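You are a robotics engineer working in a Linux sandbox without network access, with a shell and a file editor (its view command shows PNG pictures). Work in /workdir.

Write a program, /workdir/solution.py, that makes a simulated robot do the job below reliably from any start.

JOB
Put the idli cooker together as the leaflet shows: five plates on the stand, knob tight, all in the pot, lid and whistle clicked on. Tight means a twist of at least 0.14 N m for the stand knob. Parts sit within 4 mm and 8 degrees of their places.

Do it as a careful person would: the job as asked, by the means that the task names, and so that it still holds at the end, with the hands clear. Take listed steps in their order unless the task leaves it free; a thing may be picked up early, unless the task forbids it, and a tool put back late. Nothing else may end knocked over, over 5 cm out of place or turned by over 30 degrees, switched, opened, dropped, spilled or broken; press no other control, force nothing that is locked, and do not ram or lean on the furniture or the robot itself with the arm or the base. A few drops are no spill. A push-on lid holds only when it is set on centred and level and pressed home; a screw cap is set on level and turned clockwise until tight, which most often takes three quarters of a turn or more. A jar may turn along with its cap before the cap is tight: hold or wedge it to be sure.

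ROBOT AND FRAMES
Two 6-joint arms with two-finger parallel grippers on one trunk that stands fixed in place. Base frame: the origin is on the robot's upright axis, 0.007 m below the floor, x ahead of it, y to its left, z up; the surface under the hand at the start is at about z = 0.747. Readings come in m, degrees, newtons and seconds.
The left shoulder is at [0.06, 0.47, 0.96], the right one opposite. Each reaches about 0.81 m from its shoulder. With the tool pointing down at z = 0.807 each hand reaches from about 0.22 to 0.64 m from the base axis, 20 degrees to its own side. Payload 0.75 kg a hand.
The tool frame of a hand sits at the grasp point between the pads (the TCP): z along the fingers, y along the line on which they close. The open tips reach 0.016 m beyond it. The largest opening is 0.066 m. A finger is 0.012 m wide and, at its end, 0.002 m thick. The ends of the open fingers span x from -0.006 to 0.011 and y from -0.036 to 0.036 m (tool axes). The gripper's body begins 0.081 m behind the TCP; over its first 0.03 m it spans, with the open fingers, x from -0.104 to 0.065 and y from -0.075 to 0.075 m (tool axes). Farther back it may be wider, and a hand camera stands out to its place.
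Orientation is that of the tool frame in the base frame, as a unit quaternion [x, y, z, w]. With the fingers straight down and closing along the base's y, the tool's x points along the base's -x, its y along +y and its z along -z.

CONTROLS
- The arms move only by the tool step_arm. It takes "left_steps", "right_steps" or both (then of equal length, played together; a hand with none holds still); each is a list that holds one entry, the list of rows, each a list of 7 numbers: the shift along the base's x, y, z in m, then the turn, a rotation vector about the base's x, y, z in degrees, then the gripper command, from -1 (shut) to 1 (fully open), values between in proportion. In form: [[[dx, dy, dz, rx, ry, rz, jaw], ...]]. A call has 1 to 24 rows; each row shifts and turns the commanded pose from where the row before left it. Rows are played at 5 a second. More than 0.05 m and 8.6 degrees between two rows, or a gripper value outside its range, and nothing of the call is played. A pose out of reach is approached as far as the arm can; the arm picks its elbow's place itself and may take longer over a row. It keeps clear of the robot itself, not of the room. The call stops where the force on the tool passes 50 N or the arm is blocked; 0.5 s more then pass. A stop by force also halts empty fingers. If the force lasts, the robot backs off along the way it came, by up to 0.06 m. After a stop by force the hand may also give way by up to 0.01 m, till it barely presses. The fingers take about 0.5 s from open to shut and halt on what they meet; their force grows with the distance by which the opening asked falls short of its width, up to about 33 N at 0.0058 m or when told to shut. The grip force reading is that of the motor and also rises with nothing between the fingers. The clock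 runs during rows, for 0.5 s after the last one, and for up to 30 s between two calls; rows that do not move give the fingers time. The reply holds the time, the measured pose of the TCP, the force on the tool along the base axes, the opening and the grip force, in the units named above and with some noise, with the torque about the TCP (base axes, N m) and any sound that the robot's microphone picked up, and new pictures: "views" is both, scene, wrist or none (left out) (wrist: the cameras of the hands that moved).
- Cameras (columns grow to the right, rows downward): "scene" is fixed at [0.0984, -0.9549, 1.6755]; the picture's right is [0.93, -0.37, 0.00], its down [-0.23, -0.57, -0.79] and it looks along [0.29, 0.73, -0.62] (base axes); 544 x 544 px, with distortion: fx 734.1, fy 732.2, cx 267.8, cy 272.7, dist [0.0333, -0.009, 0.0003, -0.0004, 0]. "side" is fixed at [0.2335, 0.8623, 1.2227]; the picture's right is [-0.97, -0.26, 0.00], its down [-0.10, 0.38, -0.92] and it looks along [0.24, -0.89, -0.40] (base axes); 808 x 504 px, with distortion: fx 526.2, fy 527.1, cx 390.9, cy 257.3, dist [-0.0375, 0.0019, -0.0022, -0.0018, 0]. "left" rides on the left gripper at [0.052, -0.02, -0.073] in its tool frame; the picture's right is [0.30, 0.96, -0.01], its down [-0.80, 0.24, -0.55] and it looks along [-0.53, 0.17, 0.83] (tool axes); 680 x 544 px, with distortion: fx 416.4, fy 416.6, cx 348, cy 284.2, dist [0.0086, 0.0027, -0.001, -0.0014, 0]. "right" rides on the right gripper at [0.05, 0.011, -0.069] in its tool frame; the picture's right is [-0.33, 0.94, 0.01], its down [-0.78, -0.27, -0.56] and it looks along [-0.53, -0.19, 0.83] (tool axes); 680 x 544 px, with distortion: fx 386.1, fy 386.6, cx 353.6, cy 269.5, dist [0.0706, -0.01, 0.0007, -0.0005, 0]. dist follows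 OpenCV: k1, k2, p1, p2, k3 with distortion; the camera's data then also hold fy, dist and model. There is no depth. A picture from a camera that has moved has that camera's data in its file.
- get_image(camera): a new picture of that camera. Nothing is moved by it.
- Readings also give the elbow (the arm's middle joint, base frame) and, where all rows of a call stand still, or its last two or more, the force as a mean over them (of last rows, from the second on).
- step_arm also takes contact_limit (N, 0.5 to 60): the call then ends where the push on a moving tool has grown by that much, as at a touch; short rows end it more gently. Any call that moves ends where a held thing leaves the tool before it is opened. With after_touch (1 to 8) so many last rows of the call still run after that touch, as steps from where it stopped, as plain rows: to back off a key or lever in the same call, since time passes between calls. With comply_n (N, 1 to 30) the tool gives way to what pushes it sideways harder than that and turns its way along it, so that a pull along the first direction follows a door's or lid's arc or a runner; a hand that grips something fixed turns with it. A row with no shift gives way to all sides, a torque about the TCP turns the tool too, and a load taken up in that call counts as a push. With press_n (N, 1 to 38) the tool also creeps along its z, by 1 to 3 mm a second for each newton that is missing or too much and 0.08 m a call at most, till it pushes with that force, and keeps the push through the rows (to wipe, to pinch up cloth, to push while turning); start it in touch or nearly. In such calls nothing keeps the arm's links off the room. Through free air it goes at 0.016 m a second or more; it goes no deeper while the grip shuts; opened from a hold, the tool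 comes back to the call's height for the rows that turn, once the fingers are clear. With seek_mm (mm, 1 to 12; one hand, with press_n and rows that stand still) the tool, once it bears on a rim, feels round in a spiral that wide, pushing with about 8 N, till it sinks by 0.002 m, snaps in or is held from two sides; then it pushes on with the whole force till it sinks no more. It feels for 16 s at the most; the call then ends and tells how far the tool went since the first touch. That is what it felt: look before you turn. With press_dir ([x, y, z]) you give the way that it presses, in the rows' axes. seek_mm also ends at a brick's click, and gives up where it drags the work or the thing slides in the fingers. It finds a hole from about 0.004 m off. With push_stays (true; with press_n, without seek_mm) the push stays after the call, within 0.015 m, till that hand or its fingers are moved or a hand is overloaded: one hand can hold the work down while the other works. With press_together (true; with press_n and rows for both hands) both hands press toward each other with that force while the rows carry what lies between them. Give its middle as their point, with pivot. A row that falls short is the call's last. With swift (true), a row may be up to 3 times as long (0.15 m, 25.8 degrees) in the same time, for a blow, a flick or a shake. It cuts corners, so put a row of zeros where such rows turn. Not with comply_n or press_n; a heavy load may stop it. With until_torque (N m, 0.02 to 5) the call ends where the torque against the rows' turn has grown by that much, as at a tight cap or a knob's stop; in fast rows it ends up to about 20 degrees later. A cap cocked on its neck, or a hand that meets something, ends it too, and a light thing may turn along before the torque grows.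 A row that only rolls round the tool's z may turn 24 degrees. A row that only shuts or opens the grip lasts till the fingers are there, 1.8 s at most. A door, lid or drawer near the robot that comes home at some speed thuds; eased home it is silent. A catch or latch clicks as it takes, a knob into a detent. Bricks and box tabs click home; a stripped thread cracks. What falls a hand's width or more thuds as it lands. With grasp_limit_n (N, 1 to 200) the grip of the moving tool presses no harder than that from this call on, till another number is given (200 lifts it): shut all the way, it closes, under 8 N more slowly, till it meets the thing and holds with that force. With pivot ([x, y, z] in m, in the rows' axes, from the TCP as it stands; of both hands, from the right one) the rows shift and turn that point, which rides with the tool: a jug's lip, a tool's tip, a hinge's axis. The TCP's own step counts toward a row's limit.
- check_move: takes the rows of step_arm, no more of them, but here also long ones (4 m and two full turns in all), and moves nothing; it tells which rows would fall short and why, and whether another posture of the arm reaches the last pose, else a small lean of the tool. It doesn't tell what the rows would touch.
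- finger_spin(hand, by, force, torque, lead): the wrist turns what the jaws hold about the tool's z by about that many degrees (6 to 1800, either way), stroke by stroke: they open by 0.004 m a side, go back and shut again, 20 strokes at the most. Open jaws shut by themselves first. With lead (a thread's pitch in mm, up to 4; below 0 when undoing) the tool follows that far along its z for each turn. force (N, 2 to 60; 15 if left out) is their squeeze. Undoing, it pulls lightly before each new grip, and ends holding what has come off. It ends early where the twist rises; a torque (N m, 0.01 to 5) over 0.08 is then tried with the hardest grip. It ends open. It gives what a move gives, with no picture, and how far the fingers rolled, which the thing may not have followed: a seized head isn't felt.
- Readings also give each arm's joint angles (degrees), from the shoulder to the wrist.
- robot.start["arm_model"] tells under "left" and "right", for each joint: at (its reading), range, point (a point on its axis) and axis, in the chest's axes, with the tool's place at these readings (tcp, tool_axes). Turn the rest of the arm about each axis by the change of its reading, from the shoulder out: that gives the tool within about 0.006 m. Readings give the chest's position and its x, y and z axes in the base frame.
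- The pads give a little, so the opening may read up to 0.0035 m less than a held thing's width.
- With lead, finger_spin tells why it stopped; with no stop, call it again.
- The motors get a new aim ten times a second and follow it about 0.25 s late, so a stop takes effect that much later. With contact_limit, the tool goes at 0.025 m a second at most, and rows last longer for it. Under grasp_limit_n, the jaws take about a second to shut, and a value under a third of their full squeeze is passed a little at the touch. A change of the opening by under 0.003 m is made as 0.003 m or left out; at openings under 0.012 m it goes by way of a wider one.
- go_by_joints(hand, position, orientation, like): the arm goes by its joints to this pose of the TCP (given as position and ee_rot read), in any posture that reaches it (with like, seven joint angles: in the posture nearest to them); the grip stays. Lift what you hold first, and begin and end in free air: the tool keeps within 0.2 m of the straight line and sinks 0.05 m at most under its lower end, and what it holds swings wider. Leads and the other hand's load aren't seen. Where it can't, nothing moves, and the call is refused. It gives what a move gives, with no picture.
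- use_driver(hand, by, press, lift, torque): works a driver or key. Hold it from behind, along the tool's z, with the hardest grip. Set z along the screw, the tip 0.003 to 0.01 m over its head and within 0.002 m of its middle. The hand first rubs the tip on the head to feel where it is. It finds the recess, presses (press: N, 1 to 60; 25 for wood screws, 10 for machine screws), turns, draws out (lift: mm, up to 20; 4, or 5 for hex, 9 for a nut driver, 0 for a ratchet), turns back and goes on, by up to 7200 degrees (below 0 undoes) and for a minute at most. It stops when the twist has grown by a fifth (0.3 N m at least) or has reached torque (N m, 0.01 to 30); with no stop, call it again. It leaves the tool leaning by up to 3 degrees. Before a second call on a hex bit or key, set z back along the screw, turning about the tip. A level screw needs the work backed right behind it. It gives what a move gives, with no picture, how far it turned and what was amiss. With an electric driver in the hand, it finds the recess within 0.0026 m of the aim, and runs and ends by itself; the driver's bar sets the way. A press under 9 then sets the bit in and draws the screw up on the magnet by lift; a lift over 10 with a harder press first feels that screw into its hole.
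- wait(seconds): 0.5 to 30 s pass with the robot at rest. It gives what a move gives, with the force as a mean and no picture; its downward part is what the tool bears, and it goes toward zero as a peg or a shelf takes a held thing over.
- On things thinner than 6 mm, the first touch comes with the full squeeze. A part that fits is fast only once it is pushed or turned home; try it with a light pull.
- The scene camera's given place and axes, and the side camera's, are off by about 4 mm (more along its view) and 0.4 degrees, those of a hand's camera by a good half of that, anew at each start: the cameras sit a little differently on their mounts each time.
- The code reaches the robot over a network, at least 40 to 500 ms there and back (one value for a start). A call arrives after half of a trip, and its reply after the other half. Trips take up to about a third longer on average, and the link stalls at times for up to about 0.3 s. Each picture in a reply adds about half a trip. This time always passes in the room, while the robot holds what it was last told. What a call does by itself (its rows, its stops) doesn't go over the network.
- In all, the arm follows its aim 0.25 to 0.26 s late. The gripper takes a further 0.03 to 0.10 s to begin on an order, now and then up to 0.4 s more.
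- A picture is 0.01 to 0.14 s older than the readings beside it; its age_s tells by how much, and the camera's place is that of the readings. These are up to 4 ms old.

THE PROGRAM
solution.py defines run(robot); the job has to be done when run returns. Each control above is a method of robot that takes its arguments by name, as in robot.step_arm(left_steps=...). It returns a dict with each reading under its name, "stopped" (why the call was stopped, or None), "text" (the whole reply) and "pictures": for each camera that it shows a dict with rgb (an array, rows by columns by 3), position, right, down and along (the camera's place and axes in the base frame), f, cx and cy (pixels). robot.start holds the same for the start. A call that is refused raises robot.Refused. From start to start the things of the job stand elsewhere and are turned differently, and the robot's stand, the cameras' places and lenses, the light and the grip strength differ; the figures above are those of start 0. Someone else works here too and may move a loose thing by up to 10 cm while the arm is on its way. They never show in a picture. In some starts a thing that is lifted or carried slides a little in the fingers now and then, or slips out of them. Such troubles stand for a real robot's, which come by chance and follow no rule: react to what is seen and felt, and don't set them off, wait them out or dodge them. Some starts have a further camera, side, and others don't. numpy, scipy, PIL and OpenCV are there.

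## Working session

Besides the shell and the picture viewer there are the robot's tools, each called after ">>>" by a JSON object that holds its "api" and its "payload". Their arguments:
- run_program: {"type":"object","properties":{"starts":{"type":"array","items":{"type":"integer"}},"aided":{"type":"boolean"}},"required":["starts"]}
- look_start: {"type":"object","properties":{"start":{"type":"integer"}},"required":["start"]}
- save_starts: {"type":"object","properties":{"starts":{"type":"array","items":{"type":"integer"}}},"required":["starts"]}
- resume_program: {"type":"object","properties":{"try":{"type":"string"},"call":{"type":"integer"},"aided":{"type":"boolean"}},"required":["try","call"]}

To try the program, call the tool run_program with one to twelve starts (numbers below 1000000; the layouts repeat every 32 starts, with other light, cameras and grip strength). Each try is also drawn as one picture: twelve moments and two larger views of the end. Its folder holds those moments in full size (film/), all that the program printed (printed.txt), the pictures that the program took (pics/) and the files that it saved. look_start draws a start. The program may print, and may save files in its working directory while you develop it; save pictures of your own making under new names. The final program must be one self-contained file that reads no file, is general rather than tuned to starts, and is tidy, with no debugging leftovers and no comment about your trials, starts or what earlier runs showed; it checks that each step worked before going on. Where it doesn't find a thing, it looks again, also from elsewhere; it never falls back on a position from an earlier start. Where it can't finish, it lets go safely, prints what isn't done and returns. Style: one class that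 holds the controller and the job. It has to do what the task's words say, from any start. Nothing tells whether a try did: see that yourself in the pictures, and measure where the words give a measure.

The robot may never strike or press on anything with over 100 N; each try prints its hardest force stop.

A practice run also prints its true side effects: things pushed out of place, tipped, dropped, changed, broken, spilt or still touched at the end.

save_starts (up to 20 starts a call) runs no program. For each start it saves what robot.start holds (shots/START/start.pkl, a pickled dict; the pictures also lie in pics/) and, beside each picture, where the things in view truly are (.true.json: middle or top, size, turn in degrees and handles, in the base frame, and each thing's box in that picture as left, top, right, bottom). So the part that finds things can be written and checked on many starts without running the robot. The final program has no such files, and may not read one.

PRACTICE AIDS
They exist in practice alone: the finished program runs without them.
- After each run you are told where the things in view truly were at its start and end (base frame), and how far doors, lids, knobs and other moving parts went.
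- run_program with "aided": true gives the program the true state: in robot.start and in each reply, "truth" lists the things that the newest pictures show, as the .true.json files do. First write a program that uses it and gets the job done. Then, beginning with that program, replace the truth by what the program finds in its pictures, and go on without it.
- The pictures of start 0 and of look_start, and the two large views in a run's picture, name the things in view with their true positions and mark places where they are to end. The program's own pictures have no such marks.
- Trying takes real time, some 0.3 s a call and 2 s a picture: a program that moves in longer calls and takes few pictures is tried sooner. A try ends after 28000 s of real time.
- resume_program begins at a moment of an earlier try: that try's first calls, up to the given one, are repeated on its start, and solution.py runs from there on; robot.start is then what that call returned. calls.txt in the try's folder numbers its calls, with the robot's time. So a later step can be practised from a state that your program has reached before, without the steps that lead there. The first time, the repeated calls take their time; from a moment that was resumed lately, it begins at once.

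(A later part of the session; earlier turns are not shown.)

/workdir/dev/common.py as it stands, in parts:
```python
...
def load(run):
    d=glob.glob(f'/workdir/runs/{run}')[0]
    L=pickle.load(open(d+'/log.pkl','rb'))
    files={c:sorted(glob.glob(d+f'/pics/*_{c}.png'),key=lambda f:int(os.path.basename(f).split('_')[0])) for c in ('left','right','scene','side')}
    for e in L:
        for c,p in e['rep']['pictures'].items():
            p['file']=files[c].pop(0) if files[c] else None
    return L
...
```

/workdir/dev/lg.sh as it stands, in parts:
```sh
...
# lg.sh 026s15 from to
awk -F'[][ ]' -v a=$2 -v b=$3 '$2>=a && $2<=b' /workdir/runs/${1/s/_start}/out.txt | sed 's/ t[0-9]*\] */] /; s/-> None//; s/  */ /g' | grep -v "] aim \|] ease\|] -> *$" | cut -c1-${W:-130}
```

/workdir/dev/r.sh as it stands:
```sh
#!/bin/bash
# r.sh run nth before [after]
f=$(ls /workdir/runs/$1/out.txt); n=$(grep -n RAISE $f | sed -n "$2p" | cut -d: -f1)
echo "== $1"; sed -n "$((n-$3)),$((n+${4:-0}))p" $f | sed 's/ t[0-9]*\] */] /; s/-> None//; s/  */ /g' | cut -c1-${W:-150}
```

>>> {"api": "run_program", "payload": {"starts": [74,75,76,77,78,79,80,81], "aided": true}}

```text
start 74: the program ran to its end; ended at 1550 s after 790 calls; force stops 0; side effects: none; picture: runs/034_start74/film.png
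truly, at the start (base frame, m): idli pot middle [0.525, -0.098, 0.829], turned -104.0 degrees; idli stand middle [0.371, 0.088, 0.82], turned -54.0 degrees; idli plate middle [0.368, 0.219, 0.768], turned 99.0 degrees; idli plate middle [0.314, 0.464, 0.762], turned -70.0 degrees; idli plate middle [0.506, 0.265, 0.768], turned 176.0 degrees; idli plate middle [0.519, 0.416, 0.768], turned 6.0 degrees; idli plate middle [0.557, 0.075, 0.768], turned -111.0 degrees; stand knob middle [0.281, 0.125, 0.764], turned 25.0 degrees; idli pot lid middle [0.341, -0.117, 0.778], turned 46.0 degrees; whistle middle [0.267, 0.046, 0.764], turned 74.0 degrees; green board middle [0.431, 0.129, 0.747], turned -89.0 degrees
truly, at the end (base frame, m): idli pot middle [0.321, 0.11, 0.829], turned -62.0 degrees; idli stand middle [0.321, 0.111, 0.824], turned 154.0 degrees; idli plate middle [0.321, 0.111, 0.783], turned -62.0 degrees; idli plate middle [0.321, 0.111, 0.863], turned 177.0 degrees; idli plate middle [0.321, 0.111, 0.823], turned 59.0 degrees; idli plate middle [0.321, 0.111, 0.843], turned 128.0 degrees; idli plate middle [0.321, 0.111, 0.803], turned -2.0 degrees; stand knob middle [0.321, 0.111, 0.889], turned 67.0 degrees; idli pot lid middle [0.321, 0.11, 0.923], turned 46.0 degrees; whistle middle [0.321, 0.11, 0.947], turned 90.0 degrees; yellow sweet box right side middle [0.513, -0.434, 0.743], turned to 0.0 degrees (shut 90.0, open 0.0); yellow sweet box right back ear middle [0.514, -0.532, 0.743], turned to 0.0 degrees (shut 90.0, open 0.0); yellow sweet box right front ear middle [0.512, -0.332, 0.743], turned to -0.0 degrees (shut 90.0, open 0.0); yellow sweet box right lid wing middle [0.525, -0.63, 0.743], turned to 0.0 degrees (shut 90.0, open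 0.0); yellow sweet box middle [0.627, -0.432, 0.743], turned -179.0 degrees; yellow sweet box back wall middle [0.628, -0.532, 0.743], turned to -0.0 degrees (shut 90.0, open 0.0)
truly, parts that move: yellow sweet box right side turns from 90 (shut) to 0 (open) degrees: 0 at the start, 0 to 0 on the way, 0 at the end; yellow sweet box right back ear turns from 90 (shut) to 0 (open) degrees: 0 at the start, 0 to 0 on the way, 0 at the end; yellow sweet box right front ear turns from 90 (shut) to 0 (open) degrees: -0 at the start, -0 to -0 on the way, -0 at the end; yellow sweet box right lid wing turns from 90 (shut) to 0 (open) degrees: 0 at the start, 0 to 0 on the way, 0 at the end; yellow sweet box back wall turns from 90 (shut) to 0 (open) degrees: -0 at the start, -0 to -0 on the way, -0 at the end; yellow sweet box inner wall turns from 90 (shut) to 0 (open) degrees: 0 at the start, 0 to 0 on the way, 0 at the end; yellow sweet box wall top turns from 90 (shut) to 0 (open) degrees: -0 at the start, -0 to -0 on the way, -0 at the end; yellow sweet box front wall turns from 90 (shut) to 0 (open) degrees: -0 at the start, -0 to -0 on the way, -0 at the end
The idli cooker is put together.

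start 75: the program ran to its end; ended at 1791 s after 1063 calls; force stops 0; side effects: none; picture: runs/034_start75/film.png
truly, at the start (base frame, m): idli pot middle [0.566, -0.228, 0.822], turned -89.0 degrees; idli stand middle [0.41, -0.107, 0.813], turned 35.0 degrees; idli plate middle [0.4, 0.14, 0.76], turned 65.0 degrees; idli plate middle [0.431, 0.298, 0.76], turned 139.0 degrees; idli plate middle [0.583, 0.102, 0.76], turned 143.0 degrees; idli plate middle [0.608, 0.259, 0.76], turned -155.0 degrees; idli plate middle [0.599, -0.049, 0.76], turned -124.0 degrees; stand knob middle [0.305, 0.047, 0.756], turned 49.0 degrees; idli pot lid middle [0.337, -0.284, 0.77], turned 124.0 degrees; whistle middle [0.329, -0.025, 0.755], turned -57.0 degrees; green board middle [0.48, 0.007, 0.739], turned -96.0 degrees
truly, at the end (base frame, m): idli pot middle [0.382, 0.192, 0.822], turned -89.0 degrees; idli stand middle [0.381, 0.192, 0.817], turned 96.0 degrees; idli plate middle [0.381, 0.192, 0.857], turned 151.0 degrees; idli plate middle [0.381, 0.192, 0.775], turned -86.0 degrees; idli plate middle [0.381, 0.192, 0.816], turned 34.0 degrees; idli plate middle [0.381, 0.192, 0.836], turned 94.0 degrees; idli plate middle [0.381, 0.192, 0.795], turned -27.0 degrees; stand knob middle [0.381, 0.192, 0.884], turned 178.0 degrees; idli pot lid middle [0.382, 0.192, 0.917], turned 154.0 degrees; whistle middle [0.382, 0.192, 0.942], turned 35.0 degrees; yellow sweet box right front ear middle [0.506, -0.46, 0.734], turned to -0.0 degrees (shut 90.0, open 0.0); yellow sweet box right side middle [0.495, -0.561, 0.734], turned to 0.0 degrees (shut 90.0, open 0.0); yellow sweet box right back ear middle [0.484, -0.659, 0.734], turned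 to 0.0 degrees (shut 90.0, open 0.0); yellow sweet box front wall middle [0.619, -0.474, 0.734], turned to -0.0 degrees (shut 90.0, open 0.0); yellow sweet box wall top middle [0.622, -0.449, 0.734], turned to -0.0 degrees (shut 90.0, open 0.0); yellow sweet box inner wall middle [0.625, -0.423, 0.734], turned to 0.0 degrees (shut 90.0, open 0.0)
truly, parts that move: yellow sweet box right front ear turns from 90 (shut) to 0 (open) degrees: -0 at the start, -0 to -0 on the way, -0 at the end; yellow sweet box right side turns from 90 (shut) to 0 (open) degrees: 0 at the start, 0 to 0 on the way, 0 at the end; yellow sweet box front wall turns from 90 (shut) to 0 (open) degrees: -0 at the start, -0 to -0 on the way, -0 at the end; yellow sweet box wall top turns from 90 (shut) to 0 (open) degrees: -0 at the start, -0 to -0 on the way, -0 at the end; yellow sweet box inner wall turns from 90 (shut) to 0 (open) degrees: 0 at the start, 0 to 0 on the way, 0 at the end; yellow sweet box right back ear turns from 90 (shut) to 0 (open) degrees: 0 at the start, 0 to 0 on the way, 0 at the end
The idli cooker is put together.

start 76: the program ran to its end; ended at 1613 s after 953 calls; force stops 1, the hardest at 50 N; side effects: none; picture: runs/034_start76/film.png
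truly, at the start (base frame, m): idli pot middle [0.577, -0.206, 0.831], turned -93.0 degrees; idli stand middle [0.426, -0.019, 0.821], turned -69.0 degrees; idli plate middle [0.42, 0.127, 0.769], turned -66.0 degrees; idli plate middle [0.437, 0.288, 0.769], turned -48.0 degrees; idli plate middle [0.579, 0.118, 0.769], turned 94.0 degrees; idli plate middle [0.58, 0.3, 0.769], turned -49.0 degrees; idli plate middle [0.591, -0.024, 0.769], turned -65.0 degrees; stand knob middle [0.344, 0.051, 0.765], turned -7.0 degrees; idli pot lid middle [0.389, -0.162, 0.779], turned 106.0 degrees; whistle middle [0.403, -0.301, 0.764], turned 174.0 degrees; green board middle [0.483, 0.024, 0.748], turned -95.0 degrees; yellow sweet box right front ear middle [0.528, -0.419, 0.743], turned to -0.0 degrees (shut 90.0, open 0.0)
truly, at the end (base frame, m): idli pot middle [0.386, 0.186, 0.831], turned -23.0 degrees; idli stand middle [0.386, 0.187, 0.825], turned -176.0 degrees; idli plate middle [0.386, 0.187, 0.865], turned 39.0 degrees; idli plate middle [0.385, 0.187, 0.804], turned -136.0 degrees; idli plate middle [0.386, 0.187, 0.845], turned -22.0 degrees; idli plate middle [0.385, 0.188, 0.783], turned 164.0 degrees; idli plate middle [0.385, 0.187, 0.824], turned -72.0 degrees; stand knob middle [0.386, 0.187, 0.892], turned 84.0 degrees; idli pot lid middle [0.386, 0.186, 0.925], turned 138.0 degrees; whistle middle [0.386, 0.186, 0.95], turned -155.0 degrees; yellow sweet box right side middle [0.52, -0.52, 0.743], turned to 0.0 degrees (shut 90.0, open 0.0); yellow sweet box right front ear middle [0.528, -0.419, 0.743], turned to -0.0 degrees (shut 90.0, open 0.0); yellow sweet box right back ear middle [0.512, -0.618, 0.743], turned to 0.0 degrees (shut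 90.0, open 0.0); yellow sweet box middle [0.634, -0.529, 0.743], turned 175.0 degrees; yellow sweet box front wall middle [0.642, -0.43, 0.743], turned to -0.0 degrees (shut 90.0, open 0.0); yellow sweet box right lid wing middle [0.514, -0.716, 0.743], turned to 0.0 degrees (shut 90.0, open 0.0)
truly, parts that move: yellow sweet box right front ear turns from 90 (shut) to 0 (open) degrees: -0 at the start, -0 to -0 on the way, -0 at the end; yellow sweet box right side turns from 90 (shut) to 0 (open) degrees: 0 at the start, 0 to 0 on the way, 0 at the end; yellow sweet box right back ear turns from 90 (shut) to 0 (open) degrees: 0 at the start, 0 to 0 on the way, 0 at the end; yellow sweet box front wall turns from 90 (shut) to 0 (open) degrees: -0 at the start, -0 to -0 on the way, -0 at the end; yellow sweet box wall top turns from 90 (shut) to 0 (open) degrees: -0 at the start, -0 to -0 on the way, -0 at the end; yellow sweet box inner wall turns from 90 (shut) to 0 (open) degrees: 0 at the start, 0 to 0 on the way, 0 at the end; yellow sweet box right lid wing turns from 90 (shut) to 0 (open) degrees: 0 at the start, 0 to 0 on the way, 0 at the end
The idli cooker is put together.

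start 77: the program ran to its end; ended at 1721 s after 994 calls; force stops 1, the hardest at 50 N; side effects: none; picture: runs/034_start77/film.png
truly, at the start (base frame, m): idli pot middle [0.601, -0.077, 0.822], turned -80.0 degrees; idli stand middle [0.467, 0.105, 0.813], turned -98.0 degrees; idli plate middle [0.423, 0.297, 0.761], turned 82.0 degrees; idli plate middle [0.431, 0.426, 0.761], turned 160.0 degrees; idli plate middle [0.586, 0.285, 0.761], turned 27.0 degrees; idli plate middle [0.621, 0.428, 0.761], turned 157.0 degrees; idli plate middle [0.599, 0.123, 0.761], turned 37.0 degrees; stand knob middle [0.332, 0.286, 0.746], turned 156.0 degrees; idli pot lid middle [0.387, -0.125, 0.771], turned 8.0 degrees; whistle middle [0.38, 0.13, 0.757], turned -179.0 degrees; green board middle [0.51, 0.171, 0.74], turned -93.0 degrees
truly, at the end (base frame, m): idli pot middle [0.411, 0.227, 0.822], turned -54.0 degrees; idli stand middle [0.41, 0.226, 0.817], turned -93.0 degrees; idli plate middle [0.41, 0.226, 0.836], turned -54.0 degrees; idli plate middle [0.411, 0.226, 0.856], turned 6.0 degrees; idli plate middle [0.41, 0.226, 0.816], turned -115.0 degrees; idli plate middle [0.41, 0.226, 0.776], turned 125.0 degrees; idli plate middle [0.41, 0.226, 0.796], turned -174.0 degrees; stand knob middle [0.41, 0.226, 0.883], turned -67.0 degrees; idli pot lid middle [0.411, 0.227, 0.916], turned 37.0 degrees; whistle middle [0.411, 0.227, 0.94], turned -180.0 degrees; yellow sweet box right back ear middle [0.541, -0.509, 0.736], turned to 0.0 degrees (shut 90.0, open 0.0); yellow sweet box right side middle [0.548, -0.41, 0.736], turned to 0.0 degrees (shut 90.0, open 0.0); yellow sweet box right lid wing middle [0.544, -0.607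, 0.736], turned to 0.0 degrees (shut 90.0, open 0.0); yellow sweet box right front ear middle [0.556, -0.309, 0.736], turned to -0.0 degrees (shut 90.0, open 0.0)
truly, parts that move: yellow sweet box right back ear turns from 90 (shut) to 0 (open) degrees: 0 at the start, 0 to 0 on the way, 0 at the end; yellow sweet box right side turns from 90 (shut) to 0 (open) degrees: 0 at the start, 0 to 0 on the way, 0 at the end; yellow sweet box right lid wing turns from 90 (shut) to 0 (open) degrees: 0 at the start, 0 to 0 on the way, 0 at the end; yellow sweet box right front ear turns from 90 (shut) to 0 (open) degrees: -0 at the start, -0 to -0 on the way, -0 at the end; yellow sweet box inner wall turns from 90 (shut) to 0 (open) degrees: 0 at the start, 0 to 0 on the way, 0 at the end; yellow sweet box wall top turns from 90 (shut) to 0 (open) degrees: -0 at the start, -0 to -0 on the way, -0 at the end; yellow sweet box front wall turns from 90 (shut) to 0 (open) degrees: -0 at the start, -0 to -0 on the way, -0 at the end
Setback: there is no free way for the hand.
The idli cooker is put together.

start 78: the program ran to its end; ended at 1484 s after 834 calls; force stops 0; side effects: none; picture: runs/034_start78/film.png
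truly, at the start (base frame, m): idli pot middle [0.563, -0.048, 0.83], turned -76.0 degrees; idli stand middle [0.419, 0.115, 0.821], turned -69.0 degrees; idli plate middle [0.373, 0.26, 0.771], turned 67.0 degrees; idli plate middle [0.333, 0.414, 0.771], turned -83.0 degrees; idli plate middle [0.512, 0.283, 0.771], turned 12.0 degrees; idli plate middle [0.483, 0.449, 0.771], turned -155.0 degrees; idli plate middle [0.563, 0.152, 0.771], turned 50.0 degrees; stand knob middle [0.313, 0.138, 0.767], turned -57.0 degrees; idli pot lid middle [0.348, -0.094, 0.781], turned 112.0 degrees; whistle middle [0.394, 0.023, 0.767], turned -2.0 degrees; green board middle [0.448, 0.18, 0.751], turned -85.0 degrees
truly, at the end (base frame, m): idli pot middle [0.34, 0.163, 0.83], turned -64.0 degrees; idli stand middle [0.34, 0.162, 0.825], turned -120.0 degrees; idli plate middle [0.34, 0.162, 0.844], turned -66.0 degrees; idli plate middle [0.34, 0.162, 0.863], turned -6.0 degrees; idli plate middle [0.34, 0.162, 0.824], turned -125.0 degrees; idli plate middle [0.34, 0.162, 0.785], turned 114.0 degrees; idli plate middle [0.34, 0.162, 0.805], turned 175.0 degrees; stand knob middle [0.34, 0.162, 0.889], turned 0.0 degrees; idli pot lid middle [0.34, 0.162, 0.922], turned 126.0 degrees; whistle middle [0.34, 0.162, 0.945], turned 25.0 degrees; yellow sweet box right back ear middle [0.582, -0.472, 0.746], turned to 0.0 degrees (shut 90.0, open 0.0); yellow sweet box right side middle [0.573, -0.374, 0.746], turned to 0.0 degrees (shut 90.0, open 0.0); yellow sweet box right lid wing middle [0.6, -0.569, 0.746], turned to 0.0 degrees (shut 90.0, open 0.0); yellow sweet box right front ear middle [0.564, -0.273, 0.746], turned to -0.0 degrees (shut 90.0, open 0.0); green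 board middle [0.448, 0.18, 0.751], turned -85.0 degrees
truly, parts that move: yellow sweet box right back ear turns from 90 (shut) to 0 (open) degrees: 0 at the start, 0 to 0 on the way, 0 at the end; yellow sweet box right side turns from 90 (shut) to 0 (open) degrees: 0 at the start, 0 to 0 on the way, 0 at the end; yellow sweet box right lid wing turns from 90 (shut) to 0 (open) degrees: 0 at the start, 0 to 0 on the way, 0 at the end; yellow sweet box right front ear turns from 90 (shut) to 0 (open) degrees: -0 at the start, -0 to -0 on the way, -0 at the end; yellow sweet box inner wall turns from 90 (shut) to 0 (open) degrees: 0 at the start, 0 to 0 on the way, 0 at the end; yellow sweet box wall top turns from 90 (shut) to 0 (open) degrees: -0 at the start, -0 to -0 on the way, -0 at the end; yellow sweet box front wall turns from 90 (shut) to 0 (open) degrees: -0 at the start, -0 to -0 on the way, -0 at the end
Setback: the pot has moved.
The idli cooker is put together.

start 79: the program ran to its end; ended at 1372 s after 831 calls; force stops 0; side effects: none; picture: runs/034_start79/film.png
truly, at the start (base frame, m): idli pot middle [0.595, -0.088, 0.835], turned -84.0 degrees; idli stand middle [0.448, 0.115, 0.826], turned -70.0 degrees; idli plate middle [0.391, 0.24, 0.776], turned 140.0 degrees; idli plate middle [0.314, 0.446, 0.776], turned -122.0 degrees; idli plate middle [0.531, 0.261, 0.776], turned 136.0 degrees; idli plate middle [0.513, 0.433, 0.776], turned 7.0 degrees; idli plate middle [0.571, 0.12, 0.776], turned -14.0 degrees; stand knob middle [0.474, 0.011, 0.772], turned -26.0 degrees; idli pot lid middle [0.39, -0.129, 0.786], turned -14.0 degrees; whistle middle [0.361, 0.04, 0.772], turned -111.0 degrees;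 green board middle [0.474, 0.145, 0.756], turned -84.0 degrees; yellow sweet box right front ear middle [0.595, -0.307, 0.751], turned to -0.0 degrees (shut 90.0, open 0.0)
truly, at the end (base frame, m): idli pot middle [0.357, 0.154, 0.835], turned -65.0 degrees; idli stand middle [0.357, 0.155, 0.83], turned -109.0 degrees; idli plate middle [0.356, 0.155, 0.849], turned 134.0 degrees; idli plate middle [0.356, 0.155, 0.868], turned 175.0 degrees; idli plate middle [0.357, 0.155, 0.81], turned -6.0 degrees; idli plate middle [0.356, 0.155, 0.829], turned 46.0 degrees; idli plate middle [0.357, 0.155, 0.79], turned -69.0 degrees; stand knob middle [0.357, 0.155, 0.894], turned 137.0 degrees; idli pot lid middle [0.357, 0.154, 0.926], turned 1.0 degrees; whistle middle [0.357, 0.154, 0.95], turned -97.0 degrees; yellow sweet box right side middle [0.605, -0.408, 0.751], turned to 0.0 degrees (shut 90.0, open 0.0); yellow sweet box right back ear middle [0.615, -0.507, 0.751], turned to 0.0 degrees (shut 90.0, open 0.0); yellow sweet box right front ear middle [0.595, -0.307, 0.751], turned to -0.0 degrees (shut 90.0, open 0.0); yellow sweet box right lid wing middle [0.634, -0.603, 0.751], turned to 0.0 degrees (shut 90.0, open 0.0)
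truly, parts that move: yellow sweet box right front ear turns from 90 (shut) to 0 (open) degrees: -0 at the start, -0 to -0 on the way, -0 at the end; yellow sweet box right side turns from 90 (shut) to 0 (open) degrees: 0 at the start, 0 to 0 on the way, 0 at the end; yellow sweet box right back ear turns from 90 (shut) to 0 (open) degrees: 0 at the start, 0 to 0 on the way, 0 at the end; yellow sweet box right lid wing turns from 90 (shut) to 0 (open) degrees: 0 at the start, 0 to 0 on the way, 0 at the end; yellow sweet box inner wall turns from 90 (shut) to 0 (open) degrees: 0 at the start, 0 to 0 on the way, 0 at the end; yellow sweet box front wall turns from 90 (shut) to 0 (open) degrees: -0 at the start, -0 to -0 on the way, -0 at the end; yellow sweet box wall top turns from 90 (shut) to 0 (open) degrees: -0 at the start, -0 to -0 on the way, -0 at the end
The idli cooker is put together.

start 80: the program ran to its end; ended at 1679 s after 997 calls; force stops 0; side effects: none; picture: runs/034_start80/film.png
truly, at the start (base frame, m): idli pot middle [0.568, -0.051, 0.822], turned -103.0 degrees; idli stand middle [0.411, 0.135, 0.813], turned 14.0 degrees; idli plate middle [0.363, 0.293, 0.76], turned -8.0 degrees; idli plate middle [0.297, 0.431, 0.76], turned 160.0 degrees; idli plate middle [0.525, 0.297, 0.76], turned 108.0 degrees; idli plate middle [0.523, 0.441, 0.76], turned 1.0 degrees; idli plate middle [0.57, 0.143, 0.76], turned -148.0 degrees; stand knob middle [0.299, 0.03, 0.756], turned -158.0 degrees; idli pot lid middle [0.37, -0.093, 0.77], turned -90.0 degrees; whistle middle [0.342, 0.024, 0.755], turned -87.0 degrees; green board middle [0.448, 0.166, 0.739], turned -87.0 degrees; yellow sweet box right front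 ear middle [0.545, -0.292, 0.735], turned to -0.0 degrees (shut 90.0, open 0.0); mango sweet middle [0.709, -0.13, 0.778], turned 92.0 degrees; mango sweet middle [0.71, -0.066, 0.778], turned 95.0 degrees; yellow sweet box inner wall middle [0.657, -0.238, 0.735], turned to 0.0 degrees (shut 90.0, open 0.0)
truly, at the end (base frame, m): idli pot middle [0.339, 0.133, 0.822], turned -70.0 degrees; idli stand middle [0.338, 0.134, 0.817], turned 35.0 degrees; idli plate middle [0.338, 0.133, 0.836], turned -72.0 degrees; idli plate middle [0.338, 0.133, 0.857], turned -12.0 degrees; idli plate middle [0.338, 0.133, 0.775], turned 112.0 degrees; idli plate middle [0.338, 0.133, 0.816], turned -128.0 degrees; idli plate middle [0.339, 0.133, 0.795], turned 172.0 degrees; stand knob middle [0.338, 0.134, 0.884], turned -147.0 degrees; idli pot lid middle [0.339, 0.133, 0.917], turned -89.0 degrees; whistle middle [0.339, 0.133, 0.942], turned -57.0 degrees; yellow sweet box right back ear middle [0.554, -0.492, 0.735], turned to 0.0 degrees (shut 90.0, open 0.0); yellow sweet box right side middle [0.55, -0.393, 0.735], turned to 0.0 degrees (shut 90.0, open 0.0); yellow sweet box right front ear middle [0.545, -0.292, 0.735], turned to -0.0 degrees (shut 90.0, open 0.0); yellow sweet box right lid wing middle [0.568, -0.589, 0.735], turned to 0.0 degrees (shut 90.0, open 0.0)
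truly, parts that move: yellow sweet box right front ear turns from 90 (shut) to 0 (open) degrees: -0 at the start, -0 to -0 on the way, -0 at the end; yellow sweet box inner wall turns from 90 (shut) to 0 (open) degrees: 0 at the start, 0 to 0 on the way, 0 at the end; yellow sweet box right back ear turns from 90 (shut) to 0 (open) degrees: 0 at the start, 0 to 0 on the way, 0 at the end; yellow sweet box right side turns from 90 (shut) to 0 (open) degrees: 0 at the start, 0 to 0 on the way, 0 at the end; yellow sweet box right lid wing turns from 90 (shut) to 0 (open) degrees: 0 at the start, 0 to 0 on the way, 0 at the end; yellow sweet box wall top turns from 90 (shut) to 0 (open) degrees: -0 at the start, -0 to -0 on the way, -0 at the end; yellow sweet box front wall turns from 90 (shut) to 0 (open) degrees: -0 at the start, -0 to -0 on the way, -0 at the end
Setback: the plate slipped out of the fingers.
The idli cooker is put together.

start 81: the program ran to its end; ended at 1727 s after 904 calls; force stops 0; side effects: none; picture: runs/034_start81/film.png
truly, at the start (base frame, m): idli pot middle [0.574, -0.169, 0.831], turned -86.0 degrees; idli stand middle [0.407, 0.008, 0.822], turned -33.0 degrees; idli plate middle [0.362, 0.13, 0.772], turned 155.0 degrees; idli plate middle [0.341, 0.333, 0.772], turned 87.0 degrees; idli plate middle [0.535, 0.148, 0.772], turned 19.0 degrees; idli plate middle [0.544, 0.293, 0.772], turned 34.0 degrees; idli plate middle [0.581, 0.017, 0.772], turned 106.0 degrees; stand knob middle [0.409, -0.084, 0.768], turned 60.0 degrees; idli pot lid middle [0.385, -0.182, 0.782], turned 98.0 degrees; whistle middle [0.287, 0.114, 0.768], turned 56.0 degrees; green board middle [0.46, 0.04, 0.752],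 turned -89.0 degrees; yellow sweet box right front ear middle [0.561, -0.439, 0.747], turned to -0.0 degrees (shut 90.0, open 0.0); mango sweet middle [0.725, -0.211, 0.79], turned 95.0 degrees; mango sweet middle [0.724, -0.275, 0.79], turned 92.0 degrees
truly, at the end (base frame, m): idli pot middle [0.35, 0.134, 0.831], turned -47.0 degrees; idli stand middle [0.349, 0.134, 0.826], turned 99.0 degrees; idli plate middle [0.349, 0.135, 0.844], turned -48.0 degrees; idli plate middle [0.349, 0.135, 0.864], turned 12.0 degrees; idli plate middle [0.349, 0.135, 0.825], turned -107.0 degrees; idli plate middle [0.349, 0.134, 0.786], turned 132.0 degrees; idli plate middle [0.349, 0.135, 0.806], turned -167.0 degrees; stand knob middle [0.349, 0.134, 0.89], turned -166.0 degrees; idli pot lid middle [0.35, 0.134, 0.921], turned 113.0 degrees; whistle middle [0.35, 0.134, 0.945], turned 23.0 degrees; yellow sweet box right front ear middle [0.561, -0.439, 0.747], turned to -0.0 degrees (shut 90.0, open 0.0); yellow sweet box right side middle [0.566, -0.54, 0.747], turned to 0.0 degrees (shut 90.0, open 0.0); napkin middle [0.635, 0.521, 0.761], its own corners [[0.614, 0.471, 0.746], [0.571, 0.562, 0.769], [0.585, 0.549, 0.76], [0.705, 0.46, 0.746]], 29% lying open; yellow sweet box right back ear middle [0.572, -0.639, 0.747], turned to 0.0 degrees (shut 90.0, open 0.0)
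truly, parts that move: yellow sweet box right front ear turns from 90 (shut) to 0 (open) degrees: -0 at the start, -0 to -0 on the way, -0 at the end; yellow sweet box right side turns from 90 (shut) to 0 (open) degrees: 0 at the start, 0 to 0 on the way, 0 at the end; yellow sweet box right back ear turns from 90 (shut) to 0 (open) degrees: 0 at the start, 0 to 0 on the way, 0 at the end; yellow sweet box inner wall turns from 90 (shut) to 0 (open) degrees: 0 at the start, 0 to 0 on the way, 0 at the end; yellow sweet box wall top turns from 90 (shut) to 0 (open) degrees: -0 at the start, -0 to -0 on the way, -0 at the end; yellow sweet box front wall turns from 90 (shut) to 0 (open) degrees: -0 at the start, -0 to -0 on the way, -0 at the end
The idli cooker is put together.
```

```bash
cd /workdir/dev && python3 ev.py 034; cat ev.py | head -40; for s in 76 77; do grep -B3 -A3 STOP ../runs/034_start$s/out.txt | sed 's/ t[0-9]*\] */] /; s/-> None//; s/  */ /g' | cut -c1-190; done; ./r.sh 034_start77 1 6 6
```

```text
034_start74 t1549 st1.0/4 kn121.0 lid0.0/145.0 wh0.0/39.0 stag[60, 61, 69, 49] top59 tilt0.0 tw5 0.35 R0 
034_start75 t1791 st1.0/4 kn120.8 lid0.0/144.2 wh0.0/38.0 stag[59, 61, 60, 57] top60 tilt0.0 tw3 0.27 R0 
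034_start76 t1613 st1.0/4 kn120.8 lid0.0/143.2 wh0.0/38.0 stag[60, 64, 50, 61] top62 tilt0.0 tw2 0.43 R0 
034_start77 t1720 st1.4/4 kn121.2 lid0.0/144.0 wh0.0/37.8 stag[61, 59, 61, 60] top60 tilt0.0 tw2 0.41 R1 
034_start78 t1483 st1.0/4 kn120.4 lid1.0/144.9 wh0.0/37.8 stag[61, 60, 59, 60] top58 tilt0.0 tw3 0.33 R1 
034_start79 t1371 st1.0/4 kn120.4 lid0.0/143.9 wh0.0/37.7 stag[63, 52, 88, 41] top60 tilt0.0 tw2 0.35 R0 
034_start80 t1678 st1.4/4 kn120.8 lid0.0/144.2 wh0.0/38.0 stag[60, 60, 56, 60] top58 tilt0.0 tw140 0.29 R1 
034_start81 t1726 st1.0/3 kn121.2 lid0.0/142.8 wh0.0/38.0 stag[61, 60, 59, 60] top59 tilt0.0 tw4 0.39 R0 
from common import *
import sys,re
def w(a,p=360): return (a+p/2)%p-p/2
for f in sorted(sum((glob.glob('/workdir/runs/%s*/log.pkl'%a) for a in sys.argv[1:]),[]),key=lambda f:[int(x) for x in re.findall(r'\d+',f)]):
    L=pickle.load(open(f,'rb')); T=L[-1]['rep'].get('truth') or []; o=open(f[:-7]+'out.txt').read()
    g=lambda n:sorted([t for t in T if t['name']==n],key=lambda t:t['centre'][2])
    s=f.split('/')[-2]+' t%d'%L[-1]['rep'].get('time',L[-2]['rep']['time'])
    try:
        pot,st,kn,lid,wh=(g(n)[0] for n in('idli pot','idli stand','stand knob','idli pot lid','whistle')); P=g('idli plate')
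        d=lambda a,b:np.hypot(*(np.array(a['centre'])-b['centre'])[:2])*1e3; sc=(pot['size'][2])/.151; z=lambda a,b:(a['foot_top_z'][0]-b['foot_top_z'][0])*1e3/sc
        s+=' st%.1f/%.0f kn%.1f lid%.1f/%.1f wh%.1f/%.1f stag%s top%d tilt%.1f'%(d(st,pot),z(st,pot),z(kn,st),d(lid,pot),z(lid,pot),d(wh,lid),z(wh,lid),[int(w(b['yaw']-a['yaw'])) for a,b in zip(P,P[1:])],(P[-1]['yaw']-pot['yaw'])%180,max(t['tilt'] for t in P+[pot,st,kn,lid,wh]))
    except Exception as e: s+=' ?'
    tw=[e['rep']['left_torque'][2] for e in L if e['tag'].endswith('twist_tight/roll')]
    print(s,'tw%d %.2f'%(len(tw),np.mean(tw[-2:])) if tw else '','R%d'%o.count('RAISE'),set(re.findall('heard : (.*)',o))-{'snap'} or '')
[805] lower right <370.8 -18.1 777.4 y60 t0.4> -> True at <371.3 -16.1 793.9 y60 t0.4> F15.0 T-0.04 w24.7
[805] let_go right
[806] ease right at <371.3 -16.1 793.9 y60 t0.4> F9.1 T-0.05 w24.7
[807] STOP stopped in row 1 (right hand): the force on the tool passed its limit at 50 N (the readings are from after the stop); the commanded pose is now the measured one
[810] sight view810 lid -> True <361.6 -9.4 754.9 y-0 t0.0>
[810] -> True 
[810] plan_fit lid pot (0.142) arr(24,) [0.0, 0.1745, 0.3491, 0.5236] -> (0.1564 <1.0 -1.7 40.2 y-60 t0.0> 0.2618) 
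[836] lower left <386.6 -123.1 787.6 y-60 t30.0> 0.0035 -> False at <386.2 -121.6 784.8 y-60 t29.5> F5.9 T-0.01 w46.1
[837] settle left <386.6 -123.1 786.6 y-60 t30.0> at <387.0 -123.2 785.4 y-60 t30.1> F-7.0 T-0.02 w46.1
[838] grip <-1.5 2.5 40.1 y-60 t30.0> w24.3
[840] STOP stopped in row 6 (left hand): the force on the tool passed its limit at 50 N (the readings are from after the stop); the commanded pose is now the measured one
[841] -> 0.5236 
[841] line_up pot 0.151 0.5236 plate 1
[841] RAISE travel left <410.6 227.7 963.7 y-30 t30.0> : there is no free way for the hand
== 034_start77
[836] lower left <386.6 -123.1 787.6 y-60 t30.0> 0.0035 -> False at <386.2 -121.6 784.8 y-60 t29.5> F5.9 T-0.01 w46.1
[837] settle left <386.6 -123.1 786.6 y-60 t30.0> at <387.0 -123.2 785.4 y-60 t30.1> F-7.0 T-0.02 w46.1
[838] grip <-1.5 2.5 40.1 y-60 t30.0> w24.3
[840] STOP stopped in row 6 (left hand): the force on the tool passed its limit at 50 N (the readings are from after the stop); the commanded pose is 
[841] -> 0.5236 
[841] line_up pot 0.151 0.5236 plate 1
[841] RAISE travel left <410.6 227.7 963.7 y-30 t30.0> : there is no free way for the hand
[841] ease left at <389.5 -132.2 818.6 y-60 t30.3> F-1.4 T0.00 w24.3
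[842] unload left
[853] lower left <391.9 -137.1 756.3 y-60 t30.6> 0.004 -> True at <393.6 -138.5 786.4 y-60 t31.4> F9.0 T0.14 w24.3
[853] let_go left
[854] ease left at <393.1 -138.6 786.3 y-60 t31.3> F3.5 T-0.12 w24.3
[857] ease right at <338.9 -459.3 1057.5 y-1 t0.1> F1.2 T-0.08 w65.9
```

```bash
cd /workdir/dev && cat > stag.py <<'E'
from common import *
import sys,re
def w(a,p=360): return (a+p/2)%p-p/2
for run in sys.argv[1:]:
    L=load(run.replace('s','_start')); last=None; lk=0; print(run)
    for k,e in enumerate(L):
        T=e['rep'].get('truth') or []
        st=[t for t in T if t['name']=='idli stand']
        if not st: continue
        P=sorted([t for t in T if t['name']=='idli plate' and np.hypot(*(np.array(t['centre'])-st[0]['centre'])[:2])<.012 and t['centre'][2]<st[0]['centre'][2]+.046],key=lambda t:t['centre'][2])
        y=[int(w(b['yaw']-a['yaw'])) for a,b in zip(P,P[1:])]
        if last is not None and any(abs(a-b)>2 for a,b in zip(y,last[0])): print('  ',lk,last,'->',k,e['tag'][-40:],y,[int(t['yaw']) for t in st+P])
        last=(y,[int(t['yaw']) for t in st+P]); lk=k
E
python3 stag.py 034s74 034s76 034s79 032s73 034s80 034s75; python3 ev.py 028 029 030 031 | grep -o "^[^ ]*\|stag.*\]" | paste - - | awk '{s=$0; gsub(/[^0-9 ]/," ",s); n=split(s,a," "); bad=0; for(i=3;i<=n;i++) if(a[i]<55||a[i]>65) bad=1; t++; if(bad) print $0} END{print t}'
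```

```text
034s74
   362 ([60, 60, 60, 60], [-24, 120, -180, -120, -60, 0]) -> 363 thread_plate/let_go [61, 60, 70, 49] [-24, 120, -179, -119, -49, 0]
034s76
   560 ([60, 61, 61, 60], [-21, -43, 17, 78, 139, -161]) -> 561 tighten_knob/end_stroke [60, 64, 50, 61] [-21, -42, 18, 82, 132, -167]
034s79
   369 ([62, 60, 60], [-70, -30, 32, 92, 152]) -> 370 thread_plate/lower [62, 52, 89] [-70, -30, 32, 84, 173]
032s73
   191 ([60], [178, -91, -31]) -> 192 thread_plate/lower [63] [178, -91, -28]
   300 ([63, 60, 60], [178, -91, -28, 32, 92]) -> 301 thread_plate/let_go/ease [65, 74, 41] [178, -91, -26, 48, 89]
   367 ([65, 74, 41, 60], [178, -91, -26, 48, 89, 149]) -> 368 thread_plate/lower [64, 75, 41, 56] [178, -91, -27, 48, 89, 145]
034s80
034s75
029_start11	stag[78, 62, 65, -29]
029_start27	stag[60, 60, 54, 69]
031_start69	stag[70, 15, 92, 60]
29
```

```bash
cd /workdir/dev && python3 stag.py 029s11 029s27 031s69; cat st.py; python3 st.py 034s74 356 364; python3 st.py 034s79 364 374; python3 st.py 032s73 295 302
```

```text
029s11
029s27
   405 ([60, 60, 61, 59], [-52, 60, 120, -180, -119, -60]) -> 406 thread_plate/lower [60, 61, 54, 69] [-52, 59, 119, 180, -126, -57]
031s69
   348 ([59, 60], [90, -150, -91, -31]) -> 349 thread_plate/lower [70, 19] [90, -148, -78, -59]
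   358 ([70, 19, 88], [89, -149, -79, -60, 28]) -> 359 thread_plate/let_go [69, 16, 91] [89, -149, -80, -64, 27]
from lib import *
import sys
run,a,b=sys.argv[1].replace('s','_start'),int(sys.argv[2]),int(sys.argv[3]); h=sys.argv[4] if len(sys.argv)>4 else 'left'; L=load(run)
for k in range(a,b+1):
    e=L[k]; r=e['rep']; rows=np.array(e['kw'].get(h+'_steps',[[[0]*7]])[0])
    print(k,e['tag'][-12:],'cmd',(rows[:,:3].sum(0)*1e3).round(1),'got',((np.array(r[h+'_position'])-L[k-1]['rep'][h+'_position'])*1e3).round(1),'F',r[h+'_ft_force'],'q',np.delete(r[h+'_joint angles'],2).round().astype(int),r['stopped'] or '')
356 _plate/lower cmd [ 0.3 -0.5 -6.3] got [ 0.1 -0.2 -5.7] F [1.7, 0.6, 6.7] q [ 28   6 117  -4  56  67] 
357 _plate/lower cmd [-0.4 -0.1 -6. ] got [-0.6 -0.3 -6.6] F [1.6, 0.5, 5.3] q [ 28   7 117  -4  55  68] 
358 _plate/lower cmd [ 0.7  0.8 -6.4] got [ 0.3 -0.4 -5.5] F [1.2, -1.4, 7.3] q [ 28   8 118  -4  54  68] 
359 _plate/lower cmd [-0.4  0.2 -5.8] got [ 1.7 -0.8 -0.3] F [-2.4, -0.1, 17.6] q [ 28   8 118  -4  53  68] 
360 _plate/lower cmd [-0.6  0.3 -1.3] got [ 0.3 -0.2 -0.4] F [1.2, -1.2, 20.0] q [ 28   8 118  -4  53  68] 
361 _plate/lower cmd [-0.7  0.3 -1.3] got [-0.1  0.2 -0.9] F [-0.7, -0.4, 17.4] q [ 28   8 118  -5  52  68] 
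362 /let_go/ease cmd [ 4.6 -1.5  7.3] got [0.  0.2 0.1] F [-8.7, 2.9, 3.8] q [ 28   8 118  -4  52  68] 
363 plate/let_go cmd [0. 0. 0.] got [1.3 0.6 0. ] F [-3.7, 1.0, 1.5] q [ 28   8 118  -4  52  67] 
364 plate/let_go cmd [ 3.5 -1.8 68.9] got [ 0.5  0.4 53.5] F [1.6, 0.1, -9.0] q [ 28   2 113  -4  62  67] 
364 plate/settle cmd [  0.3  -1.2 -18.4] got [-0.4 -1.6  0. ] F [-13.4, 13.7, -2.4] q [44 33 68 -2 75 15] 
365 _plate/lower cmd [-0.4  2.5 -7.4] got [ 0.1 -0.4 -3.8] F [0.7, -0.3, 3.1] q [44 33 69 -2 74 15] 
366 _plate/lower cmd [-0.   0.4 -4.6] got [ 0.   0.2 -3.2] F [1.2, -2.0, 6.2] q [44 33 69 -2 74 15] 
367 _plate/lower cmd [ 0.1  0.3 -3.6] got [-0.7  0.5 -4.2] F [-0.7, -0.1, 5.2] q [44 33 70 -2 73 14] 
368 _plate/lower cmd [-0.1  0.3 -3.7] got [ 0.9  0.5 -3.8] F [1.9, -3.2, 6.2] q [43 34 70 -2 72 14] 
369 _plate/lower cmd [-0.2  0.1 -4.7] got [ 0.   0.2 -4.5] F [2.4, -2.9, 5.0] q [43 34 70 -2 72 15] 
370 _plate/lower cmd [-0.9 -0.9 -5.4] got [-0.6  0.1 -5.7] F [2.8, -1.7, 4.8] q [43 34 71 -2 71 15] 
371 _plate/lower cmd [ 0.2 -0.3 -5.2] got [-0.1 -0.4 -4.4] F [2.9, -1.1, 5.2] q [44 34 72 -2 70 15] 
372 _plate/lower cmd [ 1.   1.2 -5.2] got [ 0.3  0.1 -4.2] F [1.8, -1.9, 5.0] q [44 34 72 -2 69 15] 
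373 _plate/lower cmd [ 0.2  0.3 -4.9] got [-0.2  0.3 -4.7] F [0.7, -1.1, 6.0] q [44 35 73 -2 68 15] 
374 _plate/lower cmd [-0.4  0.3 -5.8] got [ 1.3 -0.2 -0.8] F [7.2, -7.0, 16.9] q [43 35 73 -2 68 14] 
295 _plate/lower cmd [-0.2  0.5 -8.7] got [-0.1  0.  -8.7] F [3.2, -1.4, 4.6] q [33 39 67  3 72 -6] 
296 _plate/lower cmd [ 0.   0.1 -8.2] got [-0.6  0.4 -8.4] F [3.0, -1.2, 4.6] q [33 40 68  3 71 -6] 
297 _plate/lower cmd [-0.4  0.4 -8.7] got [ 0.2  0.1 -9.3] F [7.7, -5.3, 8.3] q [33 41 68  3 70 -6] 
298 _plate/lower cmd [ -0.5   0.5 -10.1] got [ 0.5 -0.3 -0.3] F [9.9, -6.1, 17.6] q [33 40 68  2 69 -6] 
299 _plate/lower cmd [-0.8  0.5 -2.8] got [ 0.  -0.1 -0.1] F [0.8, 0.6, 16.1] q [33 40 69  2 69 -6] 
300 _plate/lower cmd [-0.8  0.5 -2.8] got [0.1 0.  0. ] F [2.1, 0.1, 19.0] q [33 40 69  2 69 -6] 
301 /let_go/ease cmd [ 3.3 -1.1 15.4] got [ 0.   0.1 -1.3] F [15.1, -8.8, 9.2] q [33 40 69  2 69 -6] 
302 plate/let_go cmd [0. 0. 0.] got [-1.3  1.1 -1.5] F [5.7, -3.3, 3.5] q [33 40 69  2 69 -6] 
```

```bash
cd /workdir/dev && sed -n 1,140p ../src/p2_vis.py; ls ../runs/034_start79/cp*; ./lg.sh 034s76 548 563
```

```text
# ------------------------------------------------------------------ vision

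def to_pixels(view, points):
    """Pixels of points given in the camera's frame."""
    depth = np.maximum(points[..., 2], 1e-3)
    x, y = points[..., 0] / depth, points[..., 1] / depth
    r = np.minimum(x * x + y * y, 3)
    k1, k2, p1, p2, k3 = view.dist
    radial = 1 + r * (k1 + r * (k2 + r * k3))
    a, b = np.clip(x, -2, 2), np.clip(y, -2, 2)
    return np.stack([x * radial + 2 * p1 * a * b + p2 * (r + 2 * a * a),
                     y * radial + p1 * (r + 2 * b * b) + 2 * p2 * a * b], -1) * view.focal + view.centre


def project(view, points):
    return to_pixels(view, apply(inv(view.pose), points))


def masked(view, points):
    """Where the picture is clear, without what the body with these corners hides."""
    return cv2.fillConvexPoly(view.clear.copy(), cv2.convexHull(project(view, points).astype(np.int32)), 0)


def on_level(view, pixels, height):
    """Where the rays through the pixels meet the level plane at that height."""
    lens = np.array([[view.focal[0], 0, view.centre[0]], [0, view.focal[1], view.centre[1]], [0, 0, 1]])
    flat = cv2.undistortPoints(np.array(pixels, float).reshape(-1, 1, 2), lens, view.dist).reshape(-1, 2)
    rays = np.c_[flat, np.ones(len(flat))] @ view.pose[:3, :3].T
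    return view.pose[:3, 3] + rays * ((height - view.pose[2, 3]) / np.minimum(rays[:, 2], -1e-3))[:, None]


def dark_spots(rgb):
    """Column, row and size of each small dark spot on a lighter ground."""
    grey = rgb.astype(np.float32).mean(2)
    logs = np.log(grey + 12)
    sizes = (1.2, 1.7, 2.4, 3.4, 4.8, 6.8, 9.6)
    layers = []
    for size in sizes:
        soft = cv2.GaussianBlur(logs, (0, 0), size)
        xx, yy = cv2.Sobel(soft, -1, 2, 0, ksize=1), cv2.Sobel(soft, -1, 0, 2, ksize=1)
        xy = cv2.Sobel(soft, -1, 1, 1, ksize=3) / 4
        layers.append(size * size * ((xx + yy) / 2 - np.hypot((xx - yy) / 2, xy)))
    layers = np.array(layers)
    spots = []
    for layer, y, x in zip(*np.nonzero((layers == maximum_filter(layers, (3, 5, 5))) & (layers > 0.04))):
        size = sizes[layer]
        r = int(size * 2.2 + 1.5)
        if not (r <= x < grey.shape[1] - r and r <= y < grey.shape[0] - r):
            continue
        patch = grey[y - r:y + r + 1, x - r:x + r + 1]
        dy, dx = np.mgrid[-r:r + 1, -r:r + 1]
        reach = np.hypot(dx, dy)
        around = patch[(reach > r - 1) & (reach <= r + 0.3)]
        low, high = patch[reach <= size + 0.5].min(), np.median(around)
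        if high < max(30, low + 5) or around.min() < low + 0.35 * (high - low):
            continue
        weight = np.clip((around.min() - patch) / (around.min() - low) - 0.25, 0, 0.5) * (reach <= r)
        spot = [x + np.average(dx, weights=weight), y + np.average(dy, weights=weight), size]
        if all(np.hypot(spot[0] - other[0], spot[1] - other[1]) > other[2] or size > 2.5 * other[2] for other in spots):
            spots.append(spot)
    return np.array(spots).reshape(-1, 3)


def fit_pose(view, pose, points, pixels, normals, guess, spread, scale, noise, soft):
    """Robustly moves a pose till its model points meet the pixels along the normals.

    Gives the pose, the misses in pixels and the information matrix of the fit."""
    steps = np.vstack([np.zeros(6), np.eye(6) * 1e-6])
    back, axes = inv(view.pose), np.kron(np.eye(2), rot([0, 0, view.heading]))
    prior = axes / spread**2 @ axes.T
    for _ in range(6):
        seen = to_pixels(view, apply(back @ nudged(pose, steps), scale * points))
        misses = ((seen - pixels) * normals).sum(-1)
        slopes = (misses[1:] - misses[0]) / 1e-6
        weighted = slopes / (1 + (misses[0] / soft) ** 2) / noise**2
        info, last = weighted @ slopes.T, pose
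        pose = nudged(pose, -np.linalg.solve(info + prior, weighted @ misses[0] + prior @ gap(pose, guess)))
    return last, misses[0], info


def hole_marks(view, pose, scale, reach):
    """A plate's holes with the dark spots next to them, and which holes these are."""
    places = apply(pose, scale * HOLES)
    density = view.focal[0] / np.maximum(apply(inv(view.pose), places)[:, 2], 0.02)
    spots = np.vstack([view.spots, [0, 0, 0]])
    miss = norm(project(view, places)[:, None] - spots[:, :2], axis=2)
    size = np.maximum(HOLE_SIZES * density, 1.2)[:, None]
    miss[(spots[:, 2] > 2.1 * size) | (spots[:, 2] < 0.35 * size)] = np.inf
    hit = np.nonzero(miss.min(1) < np.maximum(reach * density, min(1.5, reach / (0.5 * MM))))[0]
    pixels = spots[miss.argmin(1)[hit], :2]
    return [np.repeat(HOLES[hit], 2, 0), np.repeat(pixels, 2, 0), np.tile(np.eye(2), (len(hit), 1))], hit


def match_holes(view, guess, scale, spread):
    """Fits a plate by its holes alone."""
    pose = guess
    for reach in (3.5 * MM, 2.5 * MM, 1.2 * MM):
        marks, hit = hole_marks(view, pose, scale, reach)
        if len(hit) < 4:
            return None
        density = view.focal[0] / norm(pose[:3, 3] - view.pose[:3, 3])
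        pose, misses, info = fit_pose(view, pose, *marks, guess, spread, scale, SPOT_NOISE, reach * density / 2)
    return Record(pose=pose, info=info, holes=hole_marks(view, pose, scale, 0.35 * MM)[1], miss=misses.std())


def find_plates(view, floor, scale):
    """All plates in a picture, starting from their rows of three holes."""
    if len(view.spots) < 6:
        return []
    spots = on_level(view, view.spots[:, :2], floor + FACE)
    spots = spots[(norm(spots - view.pose[:3, 3], axis=1) < 0.5) & (spots[:, 0] < 0.8), :2]
    if len(spots) < 6:
        return []
    tree, guesses = cKDTree(spots), []
    for i, j in tree.query_pairs(24 * MM):
        middle, along = (spots[i] + spots[j]) / 2, spots[j] - spots[i]
        if norm(along) < 14 * MM or tree.query(middle)[0] > 1.3 * MM:
            continue
        for out in (along, -along):
            centre = middle - out * 41.8 / 18.2
            for row in (120 * DEG, 240 * DEG):
                pose = upright([*centre, floor], np.arctan2(out[1], out[0]) - row)
                size = norm(along) / (18.2 * MM)
                near, which = tree.query(apply(pose, size * HOLES[:8])[:, :2])
                if len(set(which[near < 14 * MM])) >= 5:
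                    eye = view.pose[:3, 3]
                    pose[:3, 3] = eye + (pose[:3, 3] + [0, 0, FACE] - eye) * scale / size - [0, 0, FACE]
                    guesses.append((np.minimum(near, 10 * MM).sum(), pose, np.r_[out, 0] / norm(out)))
    spread = np.r_[np.full(3, 0.03), np.full(3, 0.25)]
    plates = []
    for _, pose, along in sorted(guesses, key=lambda g: g[0])[:40]:
        if any(apart(pose, p.pose) < 0.1 and len(p.holes) >= 8 for p in plates):
            continue
        across, pivot = np.cross([0, 0, 1], along), pose[:3, 3] + [0, 0, FACE] + along * 41.8 * MM * scale
        leans = np.array([a * along + b * across for a in LEANS for b in LEANS])
        tries = frame(pivot, rot(leans)) @ frame(-pivot) @ pose
        near = cKDTree(view.spots[:, :2]).query(project(view, apply(tries, scale * HOLES)))[0]
        plate = match_holes(view, tries[np.minimum(near, 8).sum(1).argmin()], scale, spread)
../runs/034_start79/cp_step0_0.pkl
../runs/034_start79/cp_step10_829.pkl
../runs/034_start79/cp_step11_830.pkl
../runs/034_start79/cp_step1_66.pkl
../runs/034_start79/cp_step2_128.pkl
../runs/034_start79/cp_step3_230.pkl
../runs/034_start79/cp_step4_284.pkl
../runs/034_start79/cp_step5_332.pkl
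../runs/034_start79/cp_step6_381.pkl
../runs/034_start79/cp_step7_555.pkl
../runs/034_start79/cp_step8_739.pkl
../runs/034_start79/cp_step9_787.pkl
[548] roll left 2.758 0.384 -> True at <548.4 302.7 902.0 y136 t0.5> F0.8 T-0.01 w65.8
[549] sight view549 stand -> True <547.4 301.7 755.1 y50 t0.0>
[549] -> 0.002874 
[555] settle left <547.4 301.7 903.3 y139 t0.0> at <547.2 301.9 903.0 y139 t0.2> F0.8 T0.06 w65.8
[558] press left 6 at <547.4 301.3 902.7 y139 t0.2> F12.7 T0.05 w25.5
[559] roll left -2.758 0.2356 -> True at <547.4 300.8 901.9 y-179 t0.3> F9.4 T0.09 w25.5
[559] end_stroke 
[562] roll left 2.758 0.384 -> True at <548.2 300.4 903.4 y136 t0.4> F1.7 T-0.05 w65.5
[563] sight view563 stand -> True <548.5 299.6 755.1 y44 t0.0>
[563] -> 0.09855 
```

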